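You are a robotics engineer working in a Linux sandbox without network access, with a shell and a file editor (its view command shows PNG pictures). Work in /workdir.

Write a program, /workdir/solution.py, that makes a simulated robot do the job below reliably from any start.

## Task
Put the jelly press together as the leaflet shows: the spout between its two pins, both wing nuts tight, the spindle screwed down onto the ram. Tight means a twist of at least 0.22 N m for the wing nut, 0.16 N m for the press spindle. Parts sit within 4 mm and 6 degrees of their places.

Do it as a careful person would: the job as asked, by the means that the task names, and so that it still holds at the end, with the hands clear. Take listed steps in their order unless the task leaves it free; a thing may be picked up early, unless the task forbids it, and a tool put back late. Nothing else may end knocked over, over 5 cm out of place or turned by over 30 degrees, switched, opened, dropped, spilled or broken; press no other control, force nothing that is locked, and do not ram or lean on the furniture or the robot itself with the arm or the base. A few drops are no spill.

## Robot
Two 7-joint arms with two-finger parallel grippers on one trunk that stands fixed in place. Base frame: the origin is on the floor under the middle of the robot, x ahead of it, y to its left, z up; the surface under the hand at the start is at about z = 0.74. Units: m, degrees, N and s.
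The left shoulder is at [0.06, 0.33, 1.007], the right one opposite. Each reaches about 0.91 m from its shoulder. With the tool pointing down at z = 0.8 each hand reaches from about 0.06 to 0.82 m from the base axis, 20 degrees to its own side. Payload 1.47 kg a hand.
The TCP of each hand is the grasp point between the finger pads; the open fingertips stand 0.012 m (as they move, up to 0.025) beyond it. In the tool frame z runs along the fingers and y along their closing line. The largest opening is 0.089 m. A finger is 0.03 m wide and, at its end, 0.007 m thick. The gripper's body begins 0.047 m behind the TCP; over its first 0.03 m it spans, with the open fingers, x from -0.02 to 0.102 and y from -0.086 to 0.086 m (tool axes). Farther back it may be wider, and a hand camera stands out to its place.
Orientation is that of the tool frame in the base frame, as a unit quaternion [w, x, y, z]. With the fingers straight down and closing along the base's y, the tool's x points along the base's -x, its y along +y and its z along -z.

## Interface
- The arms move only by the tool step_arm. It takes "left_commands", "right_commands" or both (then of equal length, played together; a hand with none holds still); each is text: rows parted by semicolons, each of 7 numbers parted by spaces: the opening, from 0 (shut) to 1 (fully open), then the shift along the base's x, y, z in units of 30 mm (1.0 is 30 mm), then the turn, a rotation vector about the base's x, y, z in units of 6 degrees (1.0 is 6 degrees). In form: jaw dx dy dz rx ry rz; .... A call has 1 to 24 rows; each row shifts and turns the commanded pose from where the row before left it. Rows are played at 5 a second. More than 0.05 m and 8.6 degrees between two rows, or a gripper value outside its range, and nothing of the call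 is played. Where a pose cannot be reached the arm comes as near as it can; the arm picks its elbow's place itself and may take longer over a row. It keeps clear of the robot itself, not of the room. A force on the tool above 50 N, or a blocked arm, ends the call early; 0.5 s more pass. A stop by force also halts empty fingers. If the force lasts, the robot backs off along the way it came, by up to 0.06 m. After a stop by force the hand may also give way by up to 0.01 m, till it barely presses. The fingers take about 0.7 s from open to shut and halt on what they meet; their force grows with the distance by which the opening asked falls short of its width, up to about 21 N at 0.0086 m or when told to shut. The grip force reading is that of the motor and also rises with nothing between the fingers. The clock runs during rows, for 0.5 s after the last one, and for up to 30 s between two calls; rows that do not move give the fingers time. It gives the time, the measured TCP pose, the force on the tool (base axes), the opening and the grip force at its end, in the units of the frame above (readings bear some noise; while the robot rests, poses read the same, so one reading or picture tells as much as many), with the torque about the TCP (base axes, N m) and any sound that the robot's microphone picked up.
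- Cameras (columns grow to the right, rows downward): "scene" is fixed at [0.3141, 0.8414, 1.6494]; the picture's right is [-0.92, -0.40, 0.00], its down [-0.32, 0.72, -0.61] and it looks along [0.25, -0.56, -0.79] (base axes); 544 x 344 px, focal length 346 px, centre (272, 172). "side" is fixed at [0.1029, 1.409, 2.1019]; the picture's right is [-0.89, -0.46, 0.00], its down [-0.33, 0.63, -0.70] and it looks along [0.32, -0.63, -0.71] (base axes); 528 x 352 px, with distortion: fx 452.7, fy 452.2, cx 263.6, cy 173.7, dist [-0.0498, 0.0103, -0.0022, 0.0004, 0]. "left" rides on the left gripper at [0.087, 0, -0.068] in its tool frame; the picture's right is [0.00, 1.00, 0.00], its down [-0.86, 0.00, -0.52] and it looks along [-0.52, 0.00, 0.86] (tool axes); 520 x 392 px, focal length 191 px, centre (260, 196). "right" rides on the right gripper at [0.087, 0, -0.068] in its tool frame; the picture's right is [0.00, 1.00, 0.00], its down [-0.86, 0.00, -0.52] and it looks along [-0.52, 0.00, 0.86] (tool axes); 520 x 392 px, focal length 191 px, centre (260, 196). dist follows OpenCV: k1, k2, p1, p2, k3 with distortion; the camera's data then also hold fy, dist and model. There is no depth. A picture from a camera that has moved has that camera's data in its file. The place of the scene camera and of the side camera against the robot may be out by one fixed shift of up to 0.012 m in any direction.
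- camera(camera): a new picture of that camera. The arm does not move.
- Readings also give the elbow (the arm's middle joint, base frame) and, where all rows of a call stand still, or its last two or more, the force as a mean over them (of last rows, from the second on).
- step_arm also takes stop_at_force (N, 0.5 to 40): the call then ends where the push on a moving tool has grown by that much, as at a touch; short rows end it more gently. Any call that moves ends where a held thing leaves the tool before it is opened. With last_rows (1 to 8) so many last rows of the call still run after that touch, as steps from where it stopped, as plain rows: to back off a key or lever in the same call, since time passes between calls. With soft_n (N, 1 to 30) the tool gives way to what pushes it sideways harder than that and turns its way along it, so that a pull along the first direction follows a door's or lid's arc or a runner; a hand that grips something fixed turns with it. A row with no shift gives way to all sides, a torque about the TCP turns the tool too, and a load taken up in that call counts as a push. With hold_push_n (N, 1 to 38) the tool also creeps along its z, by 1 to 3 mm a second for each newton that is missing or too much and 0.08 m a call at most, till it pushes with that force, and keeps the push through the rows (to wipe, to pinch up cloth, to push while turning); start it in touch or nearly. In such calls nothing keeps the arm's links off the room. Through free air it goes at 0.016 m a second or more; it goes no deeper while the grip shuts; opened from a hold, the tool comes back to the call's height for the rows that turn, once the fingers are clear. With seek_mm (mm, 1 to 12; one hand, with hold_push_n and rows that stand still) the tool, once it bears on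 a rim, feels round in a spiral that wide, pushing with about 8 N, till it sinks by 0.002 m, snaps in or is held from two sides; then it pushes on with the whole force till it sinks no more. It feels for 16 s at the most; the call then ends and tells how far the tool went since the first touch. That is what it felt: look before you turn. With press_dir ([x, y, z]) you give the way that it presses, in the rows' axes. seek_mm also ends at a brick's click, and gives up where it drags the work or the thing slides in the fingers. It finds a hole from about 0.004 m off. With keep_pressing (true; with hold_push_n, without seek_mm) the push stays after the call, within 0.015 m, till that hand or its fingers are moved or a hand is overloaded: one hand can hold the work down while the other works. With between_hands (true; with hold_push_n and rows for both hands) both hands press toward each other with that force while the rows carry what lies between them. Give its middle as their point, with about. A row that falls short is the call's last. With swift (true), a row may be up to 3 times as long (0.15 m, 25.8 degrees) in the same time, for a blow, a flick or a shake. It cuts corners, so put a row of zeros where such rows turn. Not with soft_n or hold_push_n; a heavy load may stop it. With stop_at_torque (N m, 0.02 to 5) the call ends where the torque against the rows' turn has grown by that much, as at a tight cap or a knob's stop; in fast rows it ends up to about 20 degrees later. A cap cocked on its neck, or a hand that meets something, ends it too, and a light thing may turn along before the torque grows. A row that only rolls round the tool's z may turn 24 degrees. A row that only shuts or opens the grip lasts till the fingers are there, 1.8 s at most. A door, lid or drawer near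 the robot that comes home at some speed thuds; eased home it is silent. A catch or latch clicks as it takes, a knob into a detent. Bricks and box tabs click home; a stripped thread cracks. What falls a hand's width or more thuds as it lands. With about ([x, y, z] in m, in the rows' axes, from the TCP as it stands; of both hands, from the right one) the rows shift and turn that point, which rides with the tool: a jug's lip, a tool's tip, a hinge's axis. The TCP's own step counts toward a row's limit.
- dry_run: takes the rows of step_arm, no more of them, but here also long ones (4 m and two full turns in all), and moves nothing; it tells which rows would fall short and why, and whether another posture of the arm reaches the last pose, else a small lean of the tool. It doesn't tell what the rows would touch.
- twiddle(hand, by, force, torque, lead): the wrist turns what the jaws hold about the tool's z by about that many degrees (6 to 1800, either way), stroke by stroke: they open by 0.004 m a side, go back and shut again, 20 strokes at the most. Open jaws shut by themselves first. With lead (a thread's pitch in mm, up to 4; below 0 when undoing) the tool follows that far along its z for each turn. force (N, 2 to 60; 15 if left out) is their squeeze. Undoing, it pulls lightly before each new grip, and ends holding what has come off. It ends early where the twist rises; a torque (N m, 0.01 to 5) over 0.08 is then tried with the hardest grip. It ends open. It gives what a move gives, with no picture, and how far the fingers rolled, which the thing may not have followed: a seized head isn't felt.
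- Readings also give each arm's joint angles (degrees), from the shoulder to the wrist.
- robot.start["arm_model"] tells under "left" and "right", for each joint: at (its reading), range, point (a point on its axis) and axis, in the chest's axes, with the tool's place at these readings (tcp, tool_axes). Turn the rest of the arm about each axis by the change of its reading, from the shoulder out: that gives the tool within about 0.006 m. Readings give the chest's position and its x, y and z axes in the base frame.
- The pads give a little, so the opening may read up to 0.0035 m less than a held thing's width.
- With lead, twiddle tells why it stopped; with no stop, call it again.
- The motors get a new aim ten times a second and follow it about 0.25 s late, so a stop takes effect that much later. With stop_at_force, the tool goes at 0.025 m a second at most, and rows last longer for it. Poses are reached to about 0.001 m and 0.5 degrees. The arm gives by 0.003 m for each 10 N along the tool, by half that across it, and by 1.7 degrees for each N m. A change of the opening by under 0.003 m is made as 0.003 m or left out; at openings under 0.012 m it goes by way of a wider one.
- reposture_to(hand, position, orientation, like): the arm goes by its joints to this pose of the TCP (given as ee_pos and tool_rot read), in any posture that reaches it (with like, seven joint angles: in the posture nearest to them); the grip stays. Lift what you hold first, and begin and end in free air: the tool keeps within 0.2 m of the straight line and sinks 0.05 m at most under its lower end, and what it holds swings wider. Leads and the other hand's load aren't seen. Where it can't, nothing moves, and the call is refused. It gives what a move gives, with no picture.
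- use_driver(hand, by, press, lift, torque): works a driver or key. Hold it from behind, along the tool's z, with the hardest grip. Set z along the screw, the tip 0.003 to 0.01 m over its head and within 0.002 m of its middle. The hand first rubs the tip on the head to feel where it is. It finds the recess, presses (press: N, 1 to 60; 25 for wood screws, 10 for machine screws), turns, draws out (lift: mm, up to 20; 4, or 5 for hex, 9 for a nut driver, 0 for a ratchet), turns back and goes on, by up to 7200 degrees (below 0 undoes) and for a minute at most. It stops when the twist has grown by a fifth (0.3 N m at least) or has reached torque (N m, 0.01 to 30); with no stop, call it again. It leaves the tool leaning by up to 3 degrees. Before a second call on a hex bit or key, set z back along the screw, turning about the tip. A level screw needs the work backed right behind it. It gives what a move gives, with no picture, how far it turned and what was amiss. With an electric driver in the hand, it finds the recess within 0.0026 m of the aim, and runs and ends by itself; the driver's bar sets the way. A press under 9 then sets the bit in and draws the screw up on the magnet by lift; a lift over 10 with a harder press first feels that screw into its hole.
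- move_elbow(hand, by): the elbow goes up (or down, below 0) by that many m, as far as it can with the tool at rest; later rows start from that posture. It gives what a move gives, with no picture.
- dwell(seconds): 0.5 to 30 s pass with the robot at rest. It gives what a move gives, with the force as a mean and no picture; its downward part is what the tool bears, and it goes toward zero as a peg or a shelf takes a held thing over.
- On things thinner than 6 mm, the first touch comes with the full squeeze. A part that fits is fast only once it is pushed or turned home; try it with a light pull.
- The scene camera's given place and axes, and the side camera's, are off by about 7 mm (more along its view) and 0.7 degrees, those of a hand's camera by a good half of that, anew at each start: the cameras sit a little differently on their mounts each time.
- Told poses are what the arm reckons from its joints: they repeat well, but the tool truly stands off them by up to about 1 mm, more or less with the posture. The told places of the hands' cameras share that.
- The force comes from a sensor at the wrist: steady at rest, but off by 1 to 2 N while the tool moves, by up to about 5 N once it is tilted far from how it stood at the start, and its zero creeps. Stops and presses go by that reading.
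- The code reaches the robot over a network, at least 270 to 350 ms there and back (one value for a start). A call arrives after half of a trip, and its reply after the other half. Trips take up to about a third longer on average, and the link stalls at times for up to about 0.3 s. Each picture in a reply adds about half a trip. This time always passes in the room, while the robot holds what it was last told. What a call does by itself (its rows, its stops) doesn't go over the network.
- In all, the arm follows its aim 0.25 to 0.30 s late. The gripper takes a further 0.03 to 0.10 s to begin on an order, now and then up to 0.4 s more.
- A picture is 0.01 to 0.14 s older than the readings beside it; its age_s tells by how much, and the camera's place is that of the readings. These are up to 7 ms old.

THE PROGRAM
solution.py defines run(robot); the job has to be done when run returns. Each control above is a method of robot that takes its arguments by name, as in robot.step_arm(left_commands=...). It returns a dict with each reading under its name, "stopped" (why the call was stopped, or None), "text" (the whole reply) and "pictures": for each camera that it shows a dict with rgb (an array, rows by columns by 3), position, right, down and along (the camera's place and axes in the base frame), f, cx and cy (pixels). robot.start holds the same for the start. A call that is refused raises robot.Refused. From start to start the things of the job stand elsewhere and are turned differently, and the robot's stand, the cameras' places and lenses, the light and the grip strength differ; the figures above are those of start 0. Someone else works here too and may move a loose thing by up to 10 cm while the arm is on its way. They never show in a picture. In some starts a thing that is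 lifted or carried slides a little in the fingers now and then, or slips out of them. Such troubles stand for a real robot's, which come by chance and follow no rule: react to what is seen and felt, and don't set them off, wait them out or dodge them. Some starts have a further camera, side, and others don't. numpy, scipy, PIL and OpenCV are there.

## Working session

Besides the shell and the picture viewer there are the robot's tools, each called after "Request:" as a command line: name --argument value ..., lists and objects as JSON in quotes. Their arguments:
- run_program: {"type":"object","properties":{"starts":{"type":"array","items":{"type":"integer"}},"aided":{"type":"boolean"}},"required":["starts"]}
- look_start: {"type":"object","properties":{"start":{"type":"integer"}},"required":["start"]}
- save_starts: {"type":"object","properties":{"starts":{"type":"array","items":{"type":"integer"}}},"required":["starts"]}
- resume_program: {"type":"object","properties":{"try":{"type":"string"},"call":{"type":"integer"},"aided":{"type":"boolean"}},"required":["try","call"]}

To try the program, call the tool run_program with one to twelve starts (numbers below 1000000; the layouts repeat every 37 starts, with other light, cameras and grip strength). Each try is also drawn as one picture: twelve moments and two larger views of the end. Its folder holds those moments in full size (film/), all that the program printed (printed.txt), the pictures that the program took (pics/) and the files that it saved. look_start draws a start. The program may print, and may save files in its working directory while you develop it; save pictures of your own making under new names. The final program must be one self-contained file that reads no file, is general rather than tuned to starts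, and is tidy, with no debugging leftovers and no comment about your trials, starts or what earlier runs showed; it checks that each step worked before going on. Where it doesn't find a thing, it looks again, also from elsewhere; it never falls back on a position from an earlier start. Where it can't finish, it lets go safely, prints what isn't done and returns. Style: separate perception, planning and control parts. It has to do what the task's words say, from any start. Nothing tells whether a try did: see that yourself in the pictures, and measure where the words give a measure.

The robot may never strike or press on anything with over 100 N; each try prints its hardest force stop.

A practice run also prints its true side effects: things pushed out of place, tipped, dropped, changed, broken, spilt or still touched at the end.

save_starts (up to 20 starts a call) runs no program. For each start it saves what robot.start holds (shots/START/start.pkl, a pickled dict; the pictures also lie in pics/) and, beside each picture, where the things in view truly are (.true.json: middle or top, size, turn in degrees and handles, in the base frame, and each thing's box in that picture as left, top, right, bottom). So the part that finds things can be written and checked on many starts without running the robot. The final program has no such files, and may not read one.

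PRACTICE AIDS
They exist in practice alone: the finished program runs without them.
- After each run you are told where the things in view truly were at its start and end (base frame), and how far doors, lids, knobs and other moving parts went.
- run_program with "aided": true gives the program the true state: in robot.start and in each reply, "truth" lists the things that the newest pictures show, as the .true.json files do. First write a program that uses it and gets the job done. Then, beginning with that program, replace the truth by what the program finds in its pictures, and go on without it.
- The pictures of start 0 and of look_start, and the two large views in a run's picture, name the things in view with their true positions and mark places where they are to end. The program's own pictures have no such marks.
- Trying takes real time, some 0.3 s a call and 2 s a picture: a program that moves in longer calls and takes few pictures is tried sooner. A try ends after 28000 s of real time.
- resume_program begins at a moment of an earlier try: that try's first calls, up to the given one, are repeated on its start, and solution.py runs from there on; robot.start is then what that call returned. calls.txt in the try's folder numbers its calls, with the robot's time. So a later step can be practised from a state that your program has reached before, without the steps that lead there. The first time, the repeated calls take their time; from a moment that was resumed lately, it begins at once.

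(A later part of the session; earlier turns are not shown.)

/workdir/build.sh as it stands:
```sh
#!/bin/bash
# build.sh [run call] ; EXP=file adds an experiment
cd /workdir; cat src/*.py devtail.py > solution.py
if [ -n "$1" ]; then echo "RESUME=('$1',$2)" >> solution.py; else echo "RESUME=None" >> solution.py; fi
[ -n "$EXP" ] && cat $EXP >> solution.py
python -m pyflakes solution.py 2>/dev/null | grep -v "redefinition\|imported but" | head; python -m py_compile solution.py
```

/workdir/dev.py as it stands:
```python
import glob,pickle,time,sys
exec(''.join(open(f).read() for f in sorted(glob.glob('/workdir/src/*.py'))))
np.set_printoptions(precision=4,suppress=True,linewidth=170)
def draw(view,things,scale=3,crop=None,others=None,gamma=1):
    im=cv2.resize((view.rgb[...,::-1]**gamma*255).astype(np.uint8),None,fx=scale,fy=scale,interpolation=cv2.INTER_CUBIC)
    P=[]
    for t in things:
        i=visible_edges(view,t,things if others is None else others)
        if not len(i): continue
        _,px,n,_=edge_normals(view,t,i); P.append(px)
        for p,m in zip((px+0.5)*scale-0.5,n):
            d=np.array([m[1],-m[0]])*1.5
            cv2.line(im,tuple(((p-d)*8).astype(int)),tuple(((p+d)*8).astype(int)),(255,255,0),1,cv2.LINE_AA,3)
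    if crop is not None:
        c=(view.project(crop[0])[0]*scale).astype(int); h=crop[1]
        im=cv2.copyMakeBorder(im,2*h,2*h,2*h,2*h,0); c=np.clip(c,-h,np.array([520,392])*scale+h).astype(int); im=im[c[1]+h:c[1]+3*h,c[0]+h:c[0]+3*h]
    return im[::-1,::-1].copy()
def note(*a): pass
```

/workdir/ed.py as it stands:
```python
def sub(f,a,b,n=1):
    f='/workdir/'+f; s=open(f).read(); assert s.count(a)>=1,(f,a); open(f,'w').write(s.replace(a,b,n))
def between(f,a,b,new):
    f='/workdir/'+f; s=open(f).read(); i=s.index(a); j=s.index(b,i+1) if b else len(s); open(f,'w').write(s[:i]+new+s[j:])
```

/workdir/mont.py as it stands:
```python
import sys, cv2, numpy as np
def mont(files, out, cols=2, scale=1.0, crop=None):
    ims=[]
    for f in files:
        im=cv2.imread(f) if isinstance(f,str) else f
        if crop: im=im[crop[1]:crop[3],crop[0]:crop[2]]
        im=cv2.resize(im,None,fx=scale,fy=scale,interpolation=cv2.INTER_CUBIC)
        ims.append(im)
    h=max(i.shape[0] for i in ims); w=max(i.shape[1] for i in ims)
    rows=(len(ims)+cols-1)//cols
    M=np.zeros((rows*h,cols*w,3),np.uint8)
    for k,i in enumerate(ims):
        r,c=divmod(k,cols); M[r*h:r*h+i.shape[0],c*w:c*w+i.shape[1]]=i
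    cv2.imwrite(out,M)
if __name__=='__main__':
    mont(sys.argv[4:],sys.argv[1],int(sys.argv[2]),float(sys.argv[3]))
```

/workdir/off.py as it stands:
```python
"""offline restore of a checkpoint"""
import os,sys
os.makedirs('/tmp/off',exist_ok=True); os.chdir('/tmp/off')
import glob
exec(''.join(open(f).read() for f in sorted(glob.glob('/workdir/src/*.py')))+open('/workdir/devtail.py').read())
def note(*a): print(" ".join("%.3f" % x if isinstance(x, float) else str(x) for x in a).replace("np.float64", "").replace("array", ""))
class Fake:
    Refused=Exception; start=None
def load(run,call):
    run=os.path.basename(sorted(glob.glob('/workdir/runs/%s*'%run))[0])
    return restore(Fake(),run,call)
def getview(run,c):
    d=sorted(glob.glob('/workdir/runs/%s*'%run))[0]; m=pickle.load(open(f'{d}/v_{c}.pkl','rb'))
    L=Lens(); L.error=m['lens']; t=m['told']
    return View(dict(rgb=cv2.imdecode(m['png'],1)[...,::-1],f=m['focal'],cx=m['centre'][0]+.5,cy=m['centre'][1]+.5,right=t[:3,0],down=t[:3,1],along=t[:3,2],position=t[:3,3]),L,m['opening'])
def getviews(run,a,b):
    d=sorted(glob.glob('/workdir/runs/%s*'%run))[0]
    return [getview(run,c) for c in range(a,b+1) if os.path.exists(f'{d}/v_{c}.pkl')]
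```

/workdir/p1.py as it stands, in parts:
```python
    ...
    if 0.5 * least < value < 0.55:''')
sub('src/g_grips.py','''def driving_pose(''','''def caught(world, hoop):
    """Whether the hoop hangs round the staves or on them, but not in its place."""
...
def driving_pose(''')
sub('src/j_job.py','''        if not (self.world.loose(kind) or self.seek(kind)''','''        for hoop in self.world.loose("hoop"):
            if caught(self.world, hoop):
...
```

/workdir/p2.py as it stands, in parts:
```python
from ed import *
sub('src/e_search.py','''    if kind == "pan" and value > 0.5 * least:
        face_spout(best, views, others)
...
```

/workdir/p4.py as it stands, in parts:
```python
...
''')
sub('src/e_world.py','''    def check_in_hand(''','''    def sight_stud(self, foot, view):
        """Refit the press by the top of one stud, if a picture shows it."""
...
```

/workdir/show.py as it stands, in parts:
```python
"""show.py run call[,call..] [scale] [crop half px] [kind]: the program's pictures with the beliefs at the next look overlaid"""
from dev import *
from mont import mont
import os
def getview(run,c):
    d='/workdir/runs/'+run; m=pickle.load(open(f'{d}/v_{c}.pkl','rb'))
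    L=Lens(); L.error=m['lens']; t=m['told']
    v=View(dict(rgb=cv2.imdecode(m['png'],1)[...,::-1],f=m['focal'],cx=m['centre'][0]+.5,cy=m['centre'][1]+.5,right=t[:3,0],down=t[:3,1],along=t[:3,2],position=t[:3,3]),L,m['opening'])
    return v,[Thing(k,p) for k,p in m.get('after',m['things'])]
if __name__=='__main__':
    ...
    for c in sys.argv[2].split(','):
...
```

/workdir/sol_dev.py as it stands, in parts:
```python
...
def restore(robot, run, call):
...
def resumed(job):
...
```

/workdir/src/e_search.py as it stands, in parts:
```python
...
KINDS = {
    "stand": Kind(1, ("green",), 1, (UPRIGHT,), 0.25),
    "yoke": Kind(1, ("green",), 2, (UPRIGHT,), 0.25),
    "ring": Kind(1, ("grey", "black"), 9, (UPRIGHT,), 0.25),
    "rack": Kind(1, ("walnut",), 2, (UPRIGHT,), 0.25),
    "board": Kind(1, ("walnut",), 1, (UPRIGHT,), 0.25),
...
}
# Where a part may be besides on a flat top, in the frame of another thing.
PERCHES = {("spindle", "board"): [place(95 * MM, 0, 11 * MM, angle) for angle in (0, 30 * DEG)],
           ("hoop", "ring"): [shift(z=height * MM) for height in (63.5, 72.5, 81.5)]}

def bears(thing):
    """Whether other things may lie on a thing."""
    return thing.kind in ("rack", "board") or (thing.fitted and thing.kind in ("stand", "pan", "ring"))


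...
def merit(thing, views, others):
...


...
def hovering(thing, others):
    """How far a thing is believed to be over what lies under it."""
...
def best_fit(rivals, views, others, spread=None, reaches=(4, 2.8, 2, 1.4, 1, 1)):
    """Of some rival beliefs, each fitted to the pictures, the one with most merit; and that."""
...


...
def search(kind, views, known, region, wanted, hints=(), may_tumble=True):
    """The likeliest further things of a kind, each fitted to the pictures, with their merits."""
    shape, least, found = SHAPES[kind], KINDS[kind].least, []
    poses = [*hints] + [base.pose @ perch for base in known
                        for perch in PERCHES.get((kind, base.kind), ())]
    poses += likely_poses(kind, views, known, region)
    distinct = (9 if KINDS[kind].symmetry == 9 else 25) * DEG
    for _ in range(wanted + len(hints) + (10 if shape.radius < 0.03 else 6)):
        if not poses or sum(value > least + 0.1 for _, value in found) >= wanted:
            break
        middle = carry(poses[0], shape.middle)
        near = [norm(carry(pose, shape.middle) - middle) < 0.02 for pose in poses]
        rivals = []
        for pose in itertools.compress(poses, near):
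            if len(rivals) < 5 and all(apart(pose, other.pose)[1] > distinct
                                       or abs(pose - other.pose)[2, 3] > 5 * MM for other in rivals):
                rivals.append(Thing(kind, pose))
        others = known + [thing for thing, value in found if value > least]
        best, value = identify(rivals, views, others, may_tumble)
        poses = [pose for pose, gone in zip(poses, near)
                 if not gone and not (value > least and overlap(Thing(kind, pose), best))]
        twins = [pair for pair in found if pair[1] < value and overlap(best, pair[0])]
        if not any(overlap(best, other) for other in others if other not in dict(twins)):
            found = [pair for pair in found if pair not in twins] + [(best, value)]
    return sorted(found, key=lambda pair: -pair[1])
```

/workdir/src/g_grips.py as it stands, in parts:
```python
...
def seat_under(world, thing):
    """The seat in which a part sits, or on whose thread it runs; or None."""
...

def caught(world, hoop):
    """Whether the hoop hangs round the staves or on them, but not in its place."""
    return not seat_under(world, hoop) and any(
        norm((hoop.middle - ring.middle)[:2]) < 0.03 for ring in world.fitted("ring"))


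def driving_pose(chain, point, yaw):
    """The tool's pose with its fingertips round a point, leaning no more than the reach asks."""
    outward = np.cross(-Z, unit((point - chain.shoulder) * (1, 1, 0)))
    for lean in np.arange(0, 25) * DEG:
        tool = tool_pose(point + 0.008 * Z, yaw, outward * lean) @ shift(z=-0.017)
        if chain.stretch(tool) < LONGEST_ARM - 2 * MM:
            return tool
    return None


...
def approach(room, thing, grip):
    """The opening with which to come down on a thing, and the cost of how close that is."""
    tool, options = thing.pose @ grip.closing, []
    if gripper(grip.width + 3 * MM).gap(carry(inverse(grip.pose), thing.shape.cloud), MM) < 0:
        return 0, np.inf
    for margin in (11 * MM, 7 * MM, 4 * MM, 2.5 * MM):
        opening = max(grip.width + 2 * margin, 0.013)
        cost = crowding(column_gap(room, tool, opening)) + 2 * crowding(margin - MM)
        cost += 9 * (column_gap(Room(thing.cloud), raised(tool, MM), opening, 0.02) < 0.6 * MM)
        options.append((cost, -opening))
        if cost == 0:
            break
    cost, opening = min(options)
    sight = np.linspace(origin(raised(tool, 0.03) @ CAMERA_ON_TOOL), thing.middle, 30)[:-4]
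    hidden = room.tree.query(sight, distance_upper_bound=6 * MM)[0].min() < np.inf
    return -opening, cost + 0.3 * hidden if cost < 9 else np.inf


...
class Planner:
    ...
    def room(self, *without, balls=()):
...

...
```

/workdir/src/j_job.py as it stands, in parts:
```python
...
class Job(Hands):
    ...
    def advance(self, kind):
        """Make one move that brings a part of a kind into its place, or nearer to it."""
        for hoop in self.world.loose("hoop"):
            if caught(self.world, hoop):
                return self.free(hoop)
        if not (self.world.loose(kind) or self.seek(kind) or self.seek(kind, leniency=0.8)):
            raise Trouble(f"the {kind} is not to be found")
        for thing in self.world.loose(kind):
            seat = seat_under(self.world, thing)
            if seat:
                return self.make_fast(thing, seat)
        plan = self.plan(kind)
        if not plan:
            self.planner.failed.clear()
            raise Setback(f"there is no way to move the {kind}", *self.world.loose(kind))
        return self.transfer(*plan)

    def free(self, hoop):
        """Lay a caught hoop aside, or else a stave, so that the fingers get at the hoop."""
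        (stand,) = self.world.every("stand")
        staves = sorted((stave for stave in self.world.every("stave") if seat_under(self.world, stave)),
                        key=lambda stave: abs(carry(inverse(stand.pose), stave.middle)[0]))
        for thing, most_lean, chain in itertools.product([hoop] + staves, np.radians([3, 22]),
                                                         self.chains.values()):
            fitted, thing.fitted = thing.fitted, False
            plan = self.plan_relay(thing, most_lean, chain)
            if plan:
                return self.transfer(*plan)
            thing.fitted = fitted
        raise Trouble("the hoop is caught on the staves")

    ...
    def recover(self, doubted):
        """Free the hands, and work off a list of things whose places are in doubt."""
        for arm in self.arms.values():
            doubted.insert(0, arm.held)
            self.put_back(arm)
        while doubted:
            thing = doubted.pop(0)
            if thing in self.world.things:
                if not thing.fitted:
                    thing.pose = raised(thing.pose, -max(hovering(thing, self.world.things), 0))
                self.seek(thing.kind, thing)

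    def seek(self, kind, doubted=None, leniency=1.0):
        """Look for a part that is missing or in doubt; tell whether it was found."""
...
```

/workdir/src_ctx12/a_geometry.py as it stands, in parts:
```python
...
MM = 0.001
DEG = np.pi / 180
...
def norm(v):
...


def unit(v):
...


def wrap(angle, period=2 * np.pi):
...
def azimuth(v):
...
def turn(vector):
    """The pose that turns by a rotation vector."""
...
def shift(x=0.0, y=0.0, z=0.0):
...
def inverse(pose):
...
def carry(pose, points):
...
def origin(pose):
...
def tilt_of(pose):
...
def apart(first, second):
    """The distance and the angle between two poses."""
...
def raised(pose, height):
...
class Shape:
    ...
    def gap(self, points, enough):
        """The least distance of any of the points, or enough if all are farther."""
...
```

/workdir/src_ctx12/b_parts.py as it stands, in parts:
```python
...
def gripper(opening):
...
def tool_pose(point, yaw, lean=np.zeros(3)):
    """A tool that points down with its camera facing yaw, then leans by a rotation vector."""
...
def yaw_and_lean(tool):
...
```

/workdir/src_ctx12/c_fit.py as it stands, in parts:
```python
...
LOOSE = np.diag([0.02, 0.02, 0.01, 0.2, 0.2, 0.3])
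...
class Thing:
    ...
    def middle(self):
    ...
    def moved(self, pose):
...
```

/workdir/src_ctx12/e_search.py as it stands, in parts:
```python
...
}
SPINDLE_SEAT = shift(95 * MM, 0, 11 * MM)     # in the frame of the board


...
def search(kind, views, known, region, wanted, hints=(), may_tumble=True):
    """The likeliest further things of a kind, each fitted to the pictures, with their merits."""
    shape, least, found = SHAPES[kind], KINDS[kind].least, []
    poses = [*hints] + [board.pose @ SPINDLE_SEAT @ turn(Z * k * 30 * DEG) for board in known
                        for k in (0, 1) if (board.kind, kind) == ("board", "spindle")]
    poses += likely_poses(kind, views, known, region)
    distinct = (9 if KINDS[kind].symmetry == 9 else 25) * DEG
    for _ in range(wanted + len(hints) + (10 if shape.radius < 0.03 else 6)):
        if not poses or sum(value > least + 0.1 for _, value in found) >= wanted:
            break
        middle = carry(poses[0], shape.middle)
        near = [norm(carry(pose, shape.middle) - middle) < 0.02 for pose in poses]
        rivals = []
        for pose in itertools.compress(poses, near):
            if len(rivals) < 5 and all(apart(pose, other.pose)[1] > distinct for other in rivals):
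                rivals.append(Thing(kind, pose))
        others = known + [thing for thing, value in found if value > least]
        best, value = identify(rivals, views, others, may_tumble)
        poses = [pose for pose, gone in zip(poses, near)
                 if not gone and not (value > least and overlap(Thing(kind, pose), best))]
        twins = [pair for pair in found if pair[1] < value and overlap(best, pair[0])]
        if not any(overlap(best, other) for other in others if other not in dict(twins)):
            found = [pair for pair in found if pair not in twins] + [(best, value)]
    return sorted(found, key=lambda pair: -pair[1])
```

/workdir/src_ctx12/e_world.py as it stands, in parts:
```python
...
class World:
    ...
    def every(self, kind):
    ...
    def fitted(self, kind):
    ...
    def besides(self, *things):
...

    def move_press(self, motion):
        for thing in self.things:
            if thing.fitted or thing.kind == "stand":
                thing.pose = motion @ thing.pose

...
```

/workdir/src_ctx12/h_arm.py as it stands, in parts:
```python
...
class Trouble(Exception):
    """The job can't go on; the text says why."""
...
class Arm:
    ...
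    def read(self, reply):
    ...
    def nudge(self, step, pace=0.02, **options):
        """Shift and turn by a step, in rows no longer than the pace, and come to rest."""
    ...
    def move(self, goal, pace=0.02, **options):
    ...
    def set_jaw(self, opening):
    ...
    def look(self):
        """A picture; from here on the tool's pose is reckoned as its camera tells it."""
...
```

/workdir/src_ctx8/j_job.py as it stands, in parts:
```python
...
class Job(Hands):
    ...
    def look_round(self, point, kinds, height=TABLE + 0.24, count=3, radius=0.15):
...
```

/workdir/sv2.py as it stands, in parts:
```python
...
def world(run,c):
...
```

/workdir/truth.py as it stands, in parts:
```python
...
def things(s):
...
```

```bash
cd /workdir && export OMP_NUM_THREADS=1; cat > p3.py <<'E'
from ed import *
between('src/e_search.py','# Where a part may be besides','\n\ndef bears','''SPINDLE_SEAT = shift(95 * MM, 0, 11 * MM)     # in the frame of the board
''')
sub('src/e_search.py','''    poses = [*hints] + [base.pose @ perch for base in known
                        for perch in PERCHES.get((kind, base.kind), ())]
''','''    poses = [*hints] + [board.pose @ SPINDLE_SEAT @ turn(Z * k * 30 * DEG) for board in known
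                        for k in (0, 1) if (board.kind, kind) == ("board", "spindle")]
''')
sub('src/e_search.py','''            if len(rivals) < 5 and all(apart(pose, other.pose)[1] > distinct
                                       or abs(pose - other.pose)[2, 3] > 5 * MM for other in rivals):
''','''            if len(rivals) < 5 and all(apart(pose, other.pose)[1] > distinct for other in rivals):
''')
sub('src/e_world.py','''    def move_press(self, motion):''','''    def at_basket(self, thing):
        """Whether a thing is in line with the fitted ring."""
        return any(norm((thing.middle - ring.middle)[:2]) < 0.03 for ring in self.fitted("ring"))

    def refit_hoop(self, hoop, views):
        """Refit the hoop round the staves, which hide much of it; tell whether it is there."""
        (ring,), others = self.every("ring"), self.besides(hoop)
        rivals = [hoop.moved(raised(ring.pose, height)) for height in np.arange(18, 100, 4.5) * MM]
        rivals.sort(key=lambda rival: merit(rival, views, others))
        note("   heights", [(round((r.pose - ring.pose)[2, 3] / MM), round(merit(r, views, others), 2)) for r in rivals[::-1]])
        best, value = best_fit(rivals[-4:], views, others, LOOSE / 2)
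        note("   hoop", value, carry(inverse(ring.pose), origin(best.pose)) / MM, tilt_of(best.pose) / DEG)
        hoop.pose = best.pose
        return value > 0.5 * KINDS["hoop"].least

    def move_press(self, motion):''')
between('src/g_grips.py','def caught(','def driving_pose','')
sub('src/j_job.py','''            if caught(self.world, hoop):
''','''            if self.world.at_basket(hoop) and not seat_under(self.world, hoop):
''')
between('src/j_job.py','        (stand,) = self.world.every("stand")\n        staves = sorted','        for thing, most_lean, chain in itertools.product([hoop]','''        def awkwardness(stave):
            depth = carry(inverse(hoop.pose), stave.middle)[2]
            return 0.1 * abs(carry(inverse(stand.pose), stave.middle)[0]) - depth

        (stand,) = self.world.every("stand")
        staves = sorted(filter(self.world.at_basket_rim, self.world.every("stave")), key=awkwardness)
'''.replace('filter(self.world.at_basket_rim, self.world.every("stave")), key=awkwardness)','(stave for stave in self.world.every("stave")\n                         if seat_under(self.world, stave)), key=awkwardness)'))
sub('src/j_job.py','''            if thing in self.world.things:
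                if not thing.fitted:
                    thing.pose = raised(thing.pose, -max(hovering(thing, self.world.things), 0))
                self.seek(thing.kind, thing)
''','''            if thing not in self.world.things:
                continue
            if thing.kind == "hoop" and self.world.at_basket(thing) and self.world.refit_hoop(
                    thing, self.look_round(thing.middle, 0.1, 4)):
                continue
            if not thing.fitted:
                thing.pose = raised(thing.pose, -max(hovering(thing, self.world.things), 0))
            self.seek(thing.kind, thing)
''')
E
python p3.py; cat > t50.py <<'E'
exec(open('/workdir/off.py').read())
j=load('042_start358',449); W=j.world; h,=W.every('hoop'); vs=getviews('042_start358',450,460); print(len(vs))
print(W.refit_hoop(h,vs))
j.transfer=lambda take,seat: print("TRANSFER",take.hand,take.thing.kind,take.thing.middle,take.grip.width,origin(take.grip.pose),origin(seat.pose)) or setattr(j,'last',(take,seat))
j.relax=lambda arm: None
t=time.process_time(); j.free(W.every('hoop')[0]); print(time.process_time()-t)
take,seat=j.last; take.thing.pose=seat.pose
t=time.process_time(); j.free(W.every('hoop')[0]); print(time.process_time()-t)
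E
python t50.py
```

```text
4
   heights [(63, (0.18)), (58, (0.17)), (68, (0.16)), (54, (0.15)), (72, (0.15)), (45, (0.15)), (49, (0.14)), (40, (0.13)), (31, (0.12)), (36, (0.12)), (77, (0.12)), (27, (0.1)), (81, (0.09)), (22, (0.09)), (18, (0.09)), (86, (0.07)), (90, (0.05)), (95, (0.03)), (99, (0.03))]
   hoop 0.197 [-0.398  1.422 66.264] 2.142
True
TRANSFER left hoop [0.581 0.192 0.851] 0.0044 [ 0.011 -0.061  0.027] [0.66 0.45 0.74]
2.711818377
TRANSFER left hoop [0.659 0.448 0.748] 0.0044 [ 0.062 -0.     0.027] [0.66 0.45 0.74]
0.8957849549999999
```

```bash
cd /workdir && export OMP_NUM_THREADS=1; cat > p4.py <<'E'
from ed import *
sub('src/g_grips.py','''    if gripper(grip.width + 3 * MM).gap(carry(inverse(grip.pose), thing.shape.cloud), MM) < 0:
        return 0, np.inf
''','''    if (gripper(grip.width + 3 * MM).gap(carry(inverse(grip.pose), thing.shape.cloud), MM) < 0
            or room.gap(gripper(grip.width), tool, MM) < -2.5 * MM):
        return 0, np.inf
''')
E
python p4.py; python t50.py; ./build.sh 042_start358 449
```

```text
4
   heights [(63, (0.18)), (58, (0.17)), (68, (0.16)), (54, (0.15)), (72, (0.15)), (45, (0.15)), (49, (0.14)), (40, (0.13)), (31, (0.12)), (36, (0.12)), (77, (0.12)), (27, (0.1)), (81, (0.09)), (22, (0.09)), (18, (0.09)), (86, (0.07)), (90, (0.05)), (95, (0.03)), (99, (0.03))]
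   hoop 0.197 [-0.398  1.422 66.264] 2.142
True
TRANSFER left stave [0.636 0.173 0.829] 0.011800000000000001 [0.   0.   0.08] [0.71 0.35 0.74]
6.7902866269999995
TRANSFER left hoop [0.581 0.192 0.851] 0.0044 [ 0.048 -0.04   0.027] [0.485 0.45  0.74 ]
0.9342898000000002
```

```bash
cd /workdir && export OMP_NUM_THREADS=1; sed -i 's/tool, MM) < -2.5 \* MM/tool, MM) < -1.5 * MM/' src/g_grips.py; python t50.py | tail -4; cat > exp_hoop.py <<'E'
def experiment(robot):
    job = restore(robot, "042_start358", 449)
    real = job.advance
    def adv(kind):
        if kind == "ram": raise Trouble("enough")
        return real(kind)
    job.advance = adv
    job.recover(job.world.every("hoop"))
    resumed(job)
E
EXP=exp_hoop.py ./build.sh
```

```text
TRANSFER left stave [0.636 0.173 0.829] 0.006 [0.    0.    0.104] [0.71 0.35 0.74]
6.371721378
TRANSFER left hoop [0.581 0.192 0.851] 0.0044 [ 0.048 -0.04   0.027] [0.485 0.45  0.74 ]
0.9364582600000002
```

Request:
resume_program --try "042_start358" --call 449

```text
start 358: the program ran to its end; ended at 2027 s after 344 calls; force stops 0; side effects: none; picture: runs/045_start358/film.png
truly, at the start (base frame, m): jelly press stand middle [0.583, 0.192, 0.835], turned -89.0 degrees; juice pan middle [0.444, 0.543, 0.75], turned 67.0 degrees; socket ring middle [0.689, 0.44, 0.749], turned -77.0 degrees; oak stave middle [0.339, 0.085, 0.787], turned -55.0 degrees; oak stave middle [0.427, 0.037, 0.787], turned -19.0 degrees; oak stave middle [0.427, -0.304, 0.787], turned -121.0 degrees; oak stave middle [0.326, -0.06, 0.787], turned 127.0 degrees; oak stave middle [0.444, 0.154, 0.787], turned 82.0 degrees; oak stave middle [0.516, -0.084, 0.787], turned -108.0 degrees; oak stave middle [0.385,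 -0.096, 0.795], turned -90.0 degrees; oak stave middle [0.726, -0.105, 0.787], turned -113.0 degrees; oak stave middle [0.353, -0.303, 0.787], turned -164.0 degrees; basket hoop middle [0.612, -0.069, 0.748], turned -93.0 degrees; wooden ram middle [0.763, 0.619, 0.788], turned 122.0 degrees; press yoke middle [0.39, 0.191, 0.751], turned -92.0 degrees; thick washer middle [0.501, -0.2, 0.758], turned -90.0 degrees
truly, at the end (base frame, m): jelly press stand middle [0.583, 0.192, 0.835], turned -89.0 degrees; juice pan middle [0.568, 0.193, 0.782], turned -87.0 degrees; socket ring middle [0.585, 0.194, 0.785], turned -84.0 degrees; oak stave middle [0.606, 0.245, 0.827], turned -24.0 degrees; oak stave middle [0.568, 0.248, 0.827], turned -164.0 degrees; oak stave middle [0.529, 0.187, 0.828], turned 96.0 degrees; oak stave middle [0.537, 0.225, 0.827], turned 57.0 degrees; oak stave middle [0.58, 0.139, 0.828], turned -4.0 degrees; oak stave middle [0.616, 0.149, 0.828], turned -144.0 degrees; oak stave middle [0.545, 0.154, 0.828], turned -44.0 degrees; oak stave middle [0.633, 0.219, 0.827], turned 116.0 degrees; oak stave middle [0.638, 0.18, 0.828], turned 76.0 degrees; basket hoop middle [0.586, 0.194, 0.865], turned -122.0 degrees; wooden ram middle [0.763, 0.619, 0.788], turned 122.0 degrees; press yoke middle [0.39, 0.191, 0.751], turned -92.0 degrees; thick washer middle [0.501, -0.2, 0.758], turned -90.0 degrees
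Setback: the stave is not where it was
Setback: the stave was not gripped well
Setback: the hoop was not gripped well
Setback: the hoop was not gripped well
Setback: the hoop was not gripped well
Setback: the stave was not gripped well
Stopped: the hoop is caught on the staves
undone: ['stave', 'hoop', 'ram', 'yoke', 'washer', 'nut', 'spindle']
```

```bash
cd /workdir && cut -c1-175 runs/045_start358/log.txt | grep -v "heights" | awk 'NR<=95' | sed 's/ T \[[^]]*\]//; s/\[\([0-9]*\) [0-9]*s\]/\1/' | tr -s ' '
```

```text
450 . l 8x[-56.3 -39.9 44.8 -0.4 4.5 -21.6] p [581.6 172.1 966.3] F [0.4, 0.0, -0.8] w88.9 g0 
452 . l 12x[-18.1 11.1 -0.2 -0.1 0.3 -65. ] p [563.3 182.8 966.2] F [0.5, 0.2, -0.5] w88.9 g0 
454 . l 7x[ 0. 0. 93.4 0. 0. 0. ] p [ 563.3 182.4 1060. ] F [0.3, 0.3, -0.8] w88.9 g0 
455 . l reposture_to {'position': [0.5633, 0.1824, 1.06], 'orientation': [0.001, -0.215, 0.977, 0.001], 'like': [16.380467172373617, 9.024155515584214, 0.0, 90.6171895
455 relaxed left [ 15. 9. 2. 91. -1. 80. -138.]
456 . l 22x[ 11.8 18.8 0. -0.3 -0.9 156. ] p [ 576.1 201.1 1060. ] F [0.6, 0.2, -0.5] w88.9 g0 
457 . l 18x[ 5.3 10.9 -94.1 -0.7 -0.1 88.9] p [581.5 211.9 965.7] F [0.4, 0.1, -0.6] w88.9 g0 
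459 . l 15x[ 19.9 -19.9 0. -0.1 0.2 -89.7] p [601.9 191.7 966.1] F [0.3, 0.2, -1.1] w88.9 g0 
460 hoop 0.193 [ 0.786 -0.357 59.365] 1.357
460 CHECKPOINT ['hoop']
460 TAKE left stave [0.527 0.189 0.829] tilt 0 lean 0 width 0.012 opening 0.034
461 . l 14x[-75.2 -3.1 0. 0.4 0.1 91.3] p [526.5 188.1 965.7] F [0.5, 0.2, -0.9] w33.5 g0 
462 confirm stave 0.140 [-0.421 -0.04 0. ] 0.180 [ 0.765 -0.946 -0.044] [0. 0. 5.356]
462 LOST the stave is not where it was
462 CHECKPOINT ['stave']
463 . l 8x[ 10.3 18. 14.2 -0.1 -0.3 -31.3] p [536.9 206.2 980. ] F [0.2, 0.3, -0.9] w88.9 g0 
465 . l 19x[ 0. -34.3 -0.1 0.2 -0.1 -120.1] p [537. 172.3 979.7] F [0.5, 0.6, -0.7] w88.9 g0 
467 . l 16x[-28.5 7.8 0.1 0. -0.1 -94.8] p [507.9 180.5 980. ] F [0.5, 0.4, -0.7] w88.9 g0 
468 recheck yoke 0.570 0.630 [-0.48 0.766 0. ]
468 recheck hoop 0.180 0.190 [-0.436 0.149 -0.095]
468 found stave [((0.34), ([0.532, 0.189, 0.829]), 0), ((0.3), ([0.527, 0.181, 0.82 ]), 0)]
469 . l 13x[ 19. -20.4 -30.7 0.2 0.2 64.6] p [527.4 159.6 949.4] F [0.5, 0.3, -1.0] w88.9 g0 
471 . l 15x[19.8 20.4 -0.2 0.1 -0.1 90.2] p [546.5 180.2 949.6] F [0.4, 0.4, -0.9] w88.9 g0 
473 . l 15x[-19.5 19.8 -0. 0.4 0.2 90. ] p [527.1 200.8 949.2] F [0.3, 0.4, -0.6] w88.9 g0 
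475 . l 22x[-179.4 275.4 130.5 -0.1 -0.2 -110.5] p [ 347.4 475.9 1078.8] F [-0.1, -0.3, -0.8] w88.9 g0 
476 . l 5x[-47.6 73.8 0.9 -0.1 0.2 -29.4] p [ 299.8 550.1 1079.9] F [0.3, 0.4, -0.7] w88.9 g0 
477 . l 2x[ 0. -0.4 -0.2 0.1 -0.3 0.1] {'stop_at_force': 10} p [ 299.8 550. 1080.1] F [0.6, 0.4, -0.7] w88.9 g0 
478 . l 3x[0. 0. 0. 0. 0. 0.] p [ 299.8 550. 1080.1] F [0.7, 0.5, -0.8] w88.9 g0 
479 . l reposture_to {'position': [0.2998, 0.55, 1.0801], 'orientation': [0.0, 0.906, -0.423, 0.002], 'like': [-42.718188787886014, -29.67795896552532, 0.0, 125.94101
479 relaxed left [-40. -30. -2. 126. -1. 84. -92.]
480 . r 22x[175.2 695.5 0. -0.6 0.4 129.7] p [ 476.7 145. 1080.5] F [0.1, 0.0, 1.0] w88.9 g0 
481 . r 8x[ 30.8 35.9 -130.9 -0.1 -0.1 0. ] p [506.7 181.4 949.3] F [0.3, -0.3, 0.8] w88.9 g0 
482 recheck yoke 0.560 0.570 [0.201 0.087 0. ]
482 recheck hoop 0.160 0.160 [-0.107 0.035 -0.142]
482 found stave [((0.3), ([0.533, 0.19 , 0.829]), 0)]
483 . r 8x[-23.2 -26.5 110.7 0. 0. 0. ] p [ 483.1 155.1 1060.5] F [0.3, -0.1, 0.6] w88.9 g0 
484 . r reposture_to {'position': [0.4831, 0.1551, 1.0605], 'orientation': [0.0, -0.001, 1.0, 0.001], 'like': [48.846393990816814, 42.555521273162896, 0.0, 40.2750575
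484 relaxed right [ 48. 42. 1. 40. -0. 97. -131.]
485 . r 22x[-183.8 -704.9 19.3 -0.3 0.4 -130.2] p [ 299.2 -550.1 1079.6] F [0.3, -0.5, 0.3] w88.9 g0 
486 . r 2x[ 0.5 0.1 0.4 -0.3 -0.1 -0.1] p [ 300.9 -550.2 1079.9] F [0.2, -0.4, 0.8] w88.9 g0 
488 . r 3x[-1.1 0.8 0. 0. -0.1 0. ] p [ 299.9 -549. 1079.7] F [0.1, 0.0, 0.6] w88.9 g0 
489 . r 2x[-0.1 -0.4 0.1 0. -0.1 -0.1] {'stop_at_force': 10} p [ 300. -549. 1079.8] F [0.1, 0.0, 0.7] w88.9 g0 
490 . l 4x[-0.1 -0.6 -0. 0.2 0.2 -0.1] p [ 299.7 550. 1080. ] F [0.5, 0.2, -0.7] w88.9 g0 
492 . l 14x[ 280.2 -220.4 -19.9 0.3 0.2 -40.1] p [ 580. 328.9 1059.4] F [0.4, 0.0, -1.0] w88.9 g0 
494 . l 7x[-17.8 135.1 -0.2 -0.4 0.2 -29.8] p [ 562.5 464.8 1060.2] F [0.6, 0.1, -0.8] w88.9 g0 
496 . l 22x[-108. 84.9 0. 0. 0. 157.5] p [ 454.9 549.3 1060.1] F [0.6, 0.1, -0.4] w88.9 g0 
497 . l 21x[-98.1 77.1 -0.4 -0. 0.1 142.4] p [ 357.7 625. 1059.5] F [0.7, 0.1, -0.8] w88.9 g0 
499 . l 15x[140. 143.1 0.3 0. 0.3 -89.8] p [ 498.6 767.6 1059.4] F [0.5, 0.0, -1.2] w88.9 g0 
501 . l 11x[ 98.3 -128.1 0.5 -0.1 -0.1 -60.1] p [ 596.3 639.9 1060. ] F [0.4, 0.1, -0.8] w88.9 g0 
503 . l 8x[ 62.2 -149.8 -0.3 -0.1 0.1 -15. ] p [ 658.9 489.9 1060.2] F [0.3, 0.0, -0.7] w88.9 g0 
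505 . l 8x[ 21.1 -160.1 -0.2 0.2 0.1 30.1] p [ 679.2 329.8 1059.9] F [0.3, -0.3, -0.9] w88.9 g0 
507 . l 8x[ -20.2 -160.7 -0.2 0.2 -0. -15. ] p [ 658.9 169.2 1059.9] F [0.5, -0.1, -0.9] w88.9 g0 
509 . l 22x[-173.5 -155.7 0. 0. 0.2 -157.6] p [ 484.9 14.1 1060.1] F [0.4, 0.0, -1.1] w88.9 g0 
510 . l 9x[-57.3 -52.6 -0.4 0. -0.1 -52.5] p [ 426.7 -38.7 1059.6] F [0.5, 0.0, -1.3] w88.9 g0 
512 . l 3x[0. 0. 0.1 0. 0. 0. ] p [ 426.8 -38.7 1059.7] F [0.4, 0.0, -1.2] w88.9 g0 
513 . l reposture_to {'position': [0.4268, -0.0387, 1.0597], 'orientation': [0.001, -0.001, 1.0, -0.003], 'like': [45.017216085141214, 7.817837286695398, 0.0, 92.2793
513 relaxed left [ 42. 8. 3. 93. -0. 79. -135.]
514 . l 10x[-89.9 208.6 0.5 0.4 0.3 15. ] p [ 336.8 169.9 1060.3] F [0.7, -0.2, -1.2] w88.9 g0 
516 . l 18x[-37.1 380. 19.4 -0.2 -0.2 115. ] p [ 300. 551.2 1079.4] F [0.6, 0.0, -1.2] w88.9 g0 
517 . l 2x[-0.2 -1.3 0.3 0.1 -0. -0.2] {'stop_at_force': 10} p [ 300. 549.9 1080.3] F [0.4, -0.2, -1.2] w88.9 g0 
518 . r 18x[358.7 380.1 -20. 0. -0.1 -35.1] p [ 657. -169.8 1060.9] F [0.0, 0.0, 0.5] w88.9 g0 
520 . r 11x[ 22. -160. -0.3 0.5 -0. -59.8] p [ 679.6 -330.3 1059.7] F [0.1, -0.1, 0.3] w88.9 g0 
522 . r 11x[ -20.8 -160.2 0.3 0.1 0.4 -60. ] p [ 658.9 -489.7 1060.1] F [0.3, -0.1, 0.7] w88.9 g0 
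524 . r 13x[ -0.1 320.4 -0.4 -0.1 0. -14.8] p [ 658.6 -169.5 1059.8] F [0.0, -0.2, 0.6] w88.9 g0 
526 . r 12x[-289.6 -77.1 -0.2 0. -0. 0.1] p [ 368.8 -247. 1059.8] F [0.2, 0.0, 0.5] w88.9 g0 
527 recheck yoke 0.600 0.620 [ 0.323 -0.025 0. ]
527 recheck rack 0.650 0.660 [0.088 0.318 0. ]
527 recheck board 0.610 0.610 [-0.458 0.079 0. ]
527 recheck hoop 0.190 0.210 [ 0.024 -1.019 0.284]
527 recheck ram 0.580 0.580 [ 0.134 -0.102 0. ]
527 recheck spindle 0.620 0.640 [-0.543 -0.138 0.722]
527 gone clutter [ 1.005 -0.345 0.8 ]
527 gone clutter [ 1.015 -0.235 0.765]
527 found stave [((0.38), ([0.529, 0.19 , 0.827]), 180)]
528 . r 22x[ -59.8 -263.2 20. -0. 0.1 147.9] p [ 309.3 -511.2 1079.6] F [0.3, 0.3, 0.5] w88.9 g0 
529 . r 4x[ -9.3 -38.5 0.2 0. 0.3 21.6] p [ 299.3 -549.5 1079.6] F [0.2, -0.2, 0.7] w88.9 g0 
530 . r 2x[ 0.7 -0.2 0.2 0.5 0.1 0.5] {'stop_at_force': 10} p [ 300.5 -550.1 1080.4] F [0.3, -0.2, 0.5] w88.9 g0 
531 . r 3x[0. 0. 0. 0. 0. 0.] p [ 300.5 -550.1 1080.4] F [0.3, 0.0, 0.5] w88.9 g0 
532 . r reposture_to {'position': [0.3005, -0.5501, 1.0804], 'orientation': [-0.003, 0.907, 0.422, -0.002], 'like': [-42.44142064465529, -29.186243599397482, 0.0, 125
532 relaxed right [-40. -29. -2. 126. -1. 84. -92.]
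532 TAKE left stave [0.54 0.226 0.829] tilt 0 lean 0 width 0.006 opening 0.028
533 . l 16x[ 240.2 -323.6 0. 0. 0. 101.2] p [ 541. 225.8 1079.6] F [0.4, 0.2, -1.4] w27.6 g0 
534 confirm stave 0.230 [-0.003 -0.058 0. ] 0.230 [-0.575 -0.887 -0.032] [0. 0. 0.448]
535 . l 3x[-0.6 -0.1 0. -0.2 -0.1 0.4] p [ 541. 225.9 1079.7] F [0.5, -0.1, -1.0] w27.6 g0 
536 . l 10x[ -0.6 -0.2 -166.9 -0.4 -0. -0.1] {'stop_at_force': 10} p [539.7 225.4 913.4] F [0.3, 0.2, -1.0] w27.6 g0 
537 confirm stave 0.140 [-0.353 0.306 -0. ] 0.150 [-0.843 0.116 -0.135] [ 0. 0. -0.155]
538 . l 3x[ 0.2 0.6 -4.4 0.3 0.2 -0.1] p [540.2 226.5 909.4] F [0.5, 0.2, -1.0] w27.6 g0 
539 . l 7x[ -0.3 -0.5 -24.9 0.3 -0.3 -0.2] {'stop_at_force': 4} p [539.7 225.7 884.1] F [0.5, 0.1, -1.0] w27.6 g0 
540 . l 3x[0. 0. 0. 0. 0. 0.] p [539.6 225.8 884.5] F [-0.2, 0.6, -0.2] w10.4 g22 
541 . l 3x[0. 0. 0. 0. 0. 0.] p [539.3 225.7 883.4] F [0.4, 0.1, -0.9] w27.6 g0 
542 . l 6x[ 0. 0. 28.5 0. 0. 0. ] p [540. 225.6 912. ] F [0.8, 0.0, -1.4] w27.6 g0 
542 LOST the stave was not gripped well
542 CHECKPOINT ['stave']
543 . l 8x[ 9.8 17.8 67.8 -0.3 0.1 9.1] p [549.5 243.3 979.9] F [0.5, 0.1, -1.2] w88.4 g0 
545 . l 19x[ 0.5 -34.4 -0.2 0.2 -0.1 -120.1] p [549.3 209.7 980.4] F [0.7, 0.1, -1.1] w88.4 g0 
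```

```bash
cd /workdir && cut -c1-175 runs/045_start358/log.txt | awk 'NR>95' | grep -v "heights\|recheck\|relaxed\|reposture\|gone clutter\|w88\.\|CHECKP" | sed 's/ T \[[^]]*\]//; s/\[\([0-9]*\) [0-9]*s\]/\1/; s/{.stop_at_force.: /s/' | tr -s ' ' | cut -c1-130 | head -120
```

```text
548 gone stave [0.529 0.19 0.827]
548 found stave [((0.31), ([0.533, 0.189, 0.832]), 0), ((0.26), ([0.542, 0.226, 0.832]), 0), ((0.13), ([0.573, 0.192, 0.799]), 90)
556 found stave [((0.31), ([0.54 , 0.226, 0.81 ]), 179), ((0.25), ([0.54 , 0.224, 0.81 ]), 180), ((0.24), ([0.544, 0.225, 0.818]),
599 found stave [((0.36), ([0.532, 0.194, 0.817]), 176), ((0.33), ([0.532, 0.189, 0.817]), 180), ((0.29), ([0.54 , 0.225, 0.828]),
616 found stave [((0.27), ([0.541, 0.225, 0.828]), 0), ((0.26), ([0.528, 0.19 , 0.828]), 179), ((0.14), ([0.558, 0.255, 0.81 ]), 9
616 TAKE left hoop [0.582 0.191 0.844] tilt 1 lean 1 width 0.004 opening 0.026
617 . l 22x[ -6.4 -16.6 0. 1.6 -1.5 -157.2] p [522.1 192.6 947.3] F [1.0, 0.0, -1.6] w26.5 g0 
618 . l 4x[ -0.6 -1.8 0.2 0.6 0.1 -22.3] p [522. 191. 947.3] F [0.9, 0.1, -1.3] w26.5 g0 
619 confirm hoop 0.180 [ 0.194 -0.177 -0. ] 0.190 [ 0.164 -0.642 -0.001] [-0. -0. -0.166]
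620 . l 3x[-0.4 -0.4 0. 0. -0.1 -0.1] p [520.8 190.1 947.4] F [0.7, 0.1, -1.4] w26.5 g0 
621 . l 4x[ 0.8 0.5 -56.5 0. -0.2 -0.2] s10} p [522. 190.9 890.8] F [0.9, -0.3, -1.3] w26.5 g0 
622 confirm hoop 0.220 [ 0.036 -0.374 -0. ] 0.240 [-1.886 -0.567 0.749] [ 0. -0. -0.333]
623 . l 3x[-0.4 -0.5 -4. -0. -0.1 -0.3] p [521.4 189.9 886.5] F [1.4, 0.0, -1.4] w26.5 g0 
624 . l 8x[ 0.2 0.5 -25.3 0. 0.3 0.1] s4} p [522.6 191.1 879.1] F [2.2, -0.3, -0.7] w26.8 g1 stopped in row 4 (left h
625 . l 3x[0. 0. 0. 0. 0. 0.] p [522.4 191.1 879.1] F [2.1, -0.1, -0.7] w26.8 g1 
626 . l 6x[ 0. 0. 29.6 0. 0. 0. ] p [521.3 190.2 908.7] F [0.8, -0.1, -1.4] w26.5 g0 
626 LOST the hoop was not gripped well
635 hoop 0.135 [-0.105 -0.358 67.878] 0.322
635 TAKE left hoop [0.582 0.19 0.853] tilt 0 lean 0 width 0.004 opening 0.026
636 . l 19x[ -66.5 40.6 0. -0.3 0.3 -129.5] p [535.5 230.7 944.4] F [0.9, 0.0, -1.3] w26.8 g0 
637 confirm hoop 0.120 [-0.036 -0.274 -0. ] 0.240 [ 1.771 -1.797 -0.993] [-0. -0. 0.701]
638 . l 3x[ 0.9 -3.1 0. 0.1 0.1 0.7] p [536.8 227.6 944. ] F [0.8, 0.0, -1.4] w26.8 g0 
639 . l 4x[ -0.4 -0. -47.5 0.2 -0. 0.2] s10} p [536.2 227.4 896.6] F [1.0, 0.0, -1.1] w26.8 g0 
640 confirm hoop 0.210 [0.022 0.044 0. ] 0.210 [ 0.111 0.211 -0.158] [-0. 0. -0.067]
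641 . l 3x[ 0.3 0.4 -3.6 -0.3 0.2 -0.3] p [536.2 227.8 892.9] F [0.9, -0.1, -1.3] w26.8 g0 
642 . l 7x[ 0.3 -0. -22.1 0. -0.5 0.2] s4} p [537.1 227.5 871.2] F [1.0, 0.2, -1.3] w26.8 g0 
643 . l 3x[0. 0. 0. 0. 0. 0.] p [538.2 226.9 871.5] F [2.7, -1.9, -0.6] w12.7 g22 
644 . l 3x[0. 0. 0. 0. 0. 0.] p [537. 227.7 871. ] F [0.8, 0.0, -1.3] w26.0 g0 
645 . l 6x[ 0. 0. 26.2 0. 0. 0. ] p [537.6 228. 897.7] F [0.7, 0.0, -1.3] w26.0 g0 
645 LOST the hoop was not gripped well
653 hoop 0.169 [-1.108 0.098 67.322] 0.552
653 TAKE left hoop [0.581 0.191 0.852] tilt 1 lean 1 width 0.004 opening 0.026
654 . l 22x[ -36.9 16. 0. -0.5 0.5 -158.4] p [546.9 225.2 951.6] F [0.7, -0.2, -1.2] w26.5 g0 
655 . l 9x[-13. 4.7 -0.6 -0.2 0.3 -60.5] p [533.5 229.2 950.8] F [0.9, -0.3, -1.2] w26.5 g0 
656 confirm hoop 0.200 [ 0.131 0.147 -0. ] 0.220 [ 0.432 0.391 -0.524] [-0. 0. 0.9]
657 . l 3x[ 0.4 0.3 0. 0.2 -0.1 0.2] p [533.6 229.2 950.9] F [0.8, -0.3, -1.1] w26.5 g0 
658 . l 4x[ 0.3 0.3 -53.1 0.2 -0.1 0.1] s10} p [533.9 230.2 896.9] F [0.8, -0.1, -0.9] w26.5 g0 
659 confirm hoop 0.210 [ 0.405 -0.181 -0. ] 0.230 [ 0.675 0.063 -0.258] [-0. 0. 0.727]
660 . l 3x[ 0.2 -0.5 -3.3 -0.3 0.1 -0.4] p [534.4 229.6 894.1] F [0.8, -0.1, -0.9] w26.5 g0 
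661 . l 7x[ -0.3 0.1 -22.8 0.2 -0. 0.2] s4} p [534.6 229.6 871. ] F [0.6, -0.2, -0.9] w26.5 g0 
662 . l 3x[0. 0. 0. 0. 0. 0.] p [535.4 228.2 871.9] F [3.9, -2.3, -2.0] w13.3 g22 
663 . l 3x[0. 0. 0. 0. 0. 0.] p [533.8 229.5 870.8] F [0.8, -0.2, -1.0] w26.5 g0 
664 . l 6x[ 0. 0. 26.3 0. 0. 0. ] p [534.6 229.3 897.8] F [0.8, -0.5, -1.1] w26.5 g0 
664 LOST the hoop was not gripped well
672 hoop 0.207 [ 0.07 -0.362 80.934] 0.320
717 found stave [((0.44), ([0.524, 0.191, 0.824]), 179), ((0.41), ([0.541, 0.227, 0.824]), 0), ((0.09), ([0.553, 0.219, 0.794]), 4
722 TAKE left stave [0.541 0.227 0.824] tilt 0 lean 0 width 0.012 opening 0.034
723 . l 14x[ 240.9 -322.8 0. -0.5 -0.2 -67.6] p [ 541.1 227.2 1079.9] F [1.2, -0.1, -1.0] w34.1 g0 
724 confirm stave 0.310 [ 0.219 -0.152 -0. ] 0.320 [ 0.447 -1.352 0.024] [-0. -0. -2.681]
725 . l 3x[-0. -0.4 0. 0.3 0.1 0.4] p [ 540.8 227. 1080.1] F [1.2, 0.0, -0.5] w34.1 g0 
726 . l 10x[ 0.3 -0.2 -172.1 -0.2 0.1 -0.2] s10} p [541.4 227. 907.5] F [1.3, -0.1, -0.6] w34.1 g0 
727 confirm stave 0.210 [-0.11 -0.048 -0. ] 0.230 [-0.192 -0.905 0.028] [-0. -0. -1.865]
728 . l 3x[-0.8 0.2 -3.5 0.3 0. 0.3] p [540.8 226.7 904.5] F [1.3, 0.0, -0.5] w34.1 g0 
729 . l 16x[ -0.2 0.5 -66.4 -0.3 -0.4 -0.2] s4} p [540.5 227.1 838.3] F [1.1, 0.0, -0.6] w34.1 g0 
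730 . l 3x[0. 0. 0. 0. 0. 0.] p [539.6 226.2 838.3] F [-1.8, -0.1, 0.1] w14.0 g22 
731 . l 9x[ 0. 0. 30. 0. 0. 0.] s8} p [538.2 226.8 843.5] F [-3.1, -0.5, -0.6] w13.3 g22 stopped in row 4 (left hand): th
732 . l 4x[ 1.4 -0.6 -5.2 -0.1 -0.6 0.6] s20} p [538.2 227.1 838.1] F [-8.9, 1.5, 2.3] w13.5 g22 
733 . l 3x[0. 0. 0. 0. 0. 0.] p [537.9 227.3 838.2] F [1.2, -0.2, -0.9] w33.5 g0 
734 . l 11x[ 0. 0. 69.9 0. 0. 0. ] p [541.8 226.3 908.4] F [1.0, 0.2, -0.7] w33.5 g0 
734 LOST the stave was not gripped well
740 found stave [((0.36), ([0.536, 0.225, 0.83 ]), 0)]
788 found stave [((0.46), ([0.537, 0.225, 0.824]), 0), ((0.16), ([ 0.416, -0.195, 0.755]), 90)]
788 TROUBLE the hoop is caught on the staves Traceback (most recent call last):
 File "solution.py", line 2505, in work
 self.assemble()
 ~~~~~~~~~~~~~^^
 File "solution.py", line 2533, in assemble
 self.advance(kind)
 ~~~~~~~~~~~~^^^^^^
 File "solution.py", line 2793, in adv
 return real(kind)
 File "solution.py", line 2550, in advance
 return self.free(hoop)
 ~~~~~~~~~^^^^^^
 File "solution.py", line 2579, in free
 raise Trouble("the hoop is caught on the staves")
<run_path>.Trouble: the hoop is caught on the staves
```

```bash
cd /workdir && ls runs/045_start358/v_6[2-7]*.pkl | sed 's/.*v_//;s/.pkl//' | tr '\n' ' '; grep "heights" runs/045_start358/log.txt | cut -c1-130; python show.py 045_start358 622r,640r,659r,666r 1.4 160 0.06
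```

```text
622 628 630 633 635 637 640 647 649 651 653 656 659 666 668 670 672 675 [460 2s]    heights [(58, (0.16)), (63, (0.16)), (68, (0.15)), (54, (0.13)), (72, (0.13)), (45, (0.11)), (49, (0.11)), (77, (0.11)
[635 150s]    heights [(68, (0.12)), (72, (0.12)), (45, (0.11)), (40, (0.11)), (49, (0.1)), (36, (0.1)), (54, (0.1)), (31, (0.1)),
[653 154s]    heights [(49, (0.16)), (54, (0.15)), (68, (0.14)), (45, (0.14)), (72, (0.13)), (58, (0.13)), (63, (0.12)), (77, (0.1
[672 157s]    heights [(81, (0.19)), (86, (0.14)), (77, (0.14)), (68, (0.11)), (90, (0.11)), (72, (0.1)), (63, (0.1)), (58, (0.1))
```

View /workdir/v/a.png

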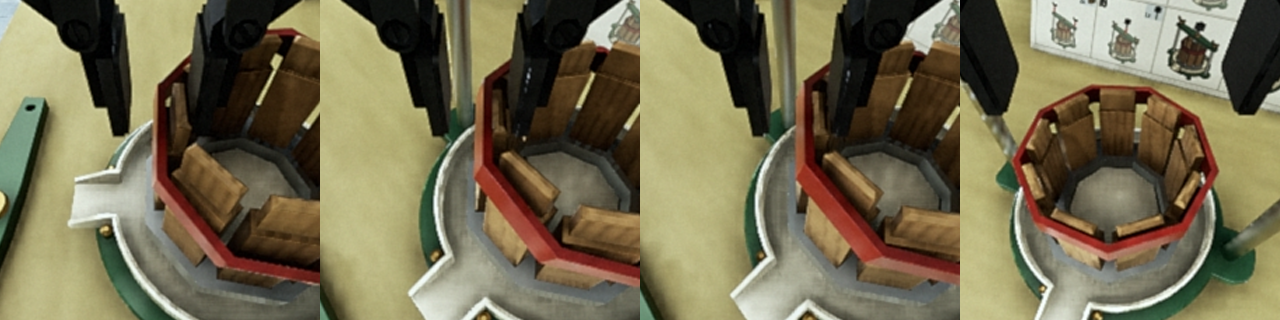

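```bash
cd /workdir && cat > exp_r3.py <<'E'
def experiment(robot):
    job = restore(robot, "042_start358", 449); arm = job.arms["left"]; W = job.world
    ring, = W.every("ring"); hoop, = W.every("hoop"); W.things.remove(hoop)
    def state(tag):
        arm.look(); tr = arm.robot.truth; tr = tr["things"] if isinstance(tr, dict) else tr
        h = [x for x in tr if "hoop" in x["name"]]; c = np.array([0.5837, 0.1918])
        st = sorted([x for x in tr if "stave" in x["name"]], key=lambda x: azimuth(np.array(x["centre"][:2]) - c))
        print(tag, "hoop", [(np.round(np.array(x["centre"]) * 1e3, 1).tolist(), x["tilt"]) for x in h], "staves", " ".join("%.0f/%.0f" % (x["centre"][2] * 1e3 - 800, x["tilt"]) for x in st))
    stave = min(W.every("stave"), key=lambda s: norm(s.middle[:2] - (0.636, 0.21)))
    out = unit((stave.middle - ring.middle) * (1, 1, 0))
    yaw = yaw_and_lean(arm.tool)[0]; yaw = azimuth(out) + np.pi / 2 if abs(wrap(yaw - azimuth(out) - np.pi / 2)) < 1.5 else azimuth(out) - np.pi / 2
    def at(r, z): return tool_pose(origin(ring.pose) + out * r * MM + Z * (z * MM + 0.0248), yaw)
    state("start")
    arm.jaw = 0.036; arm.move(at(56, 112))
    for lift in LIFTS:
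        arm.move(at(56, 112)); arm.move(at(56, 64), 0.005, stop_at_force=4); arm.set_jaw(0); print("w", arm.opening, arm.force)
        if lift: print(arm.nudge(Z * lift * MM, 0.002, stop_at_force=10), arm.force)
        state("held %d" % lift)
        arm.set_jaw(0.036); state("open")
        arm.move(at(56, 112), 0.008)
    state("end")
LIFTS = [0, 8, 12]
E
EXP=exp_r3.py ./build.sh
```

```text
(no output)
```

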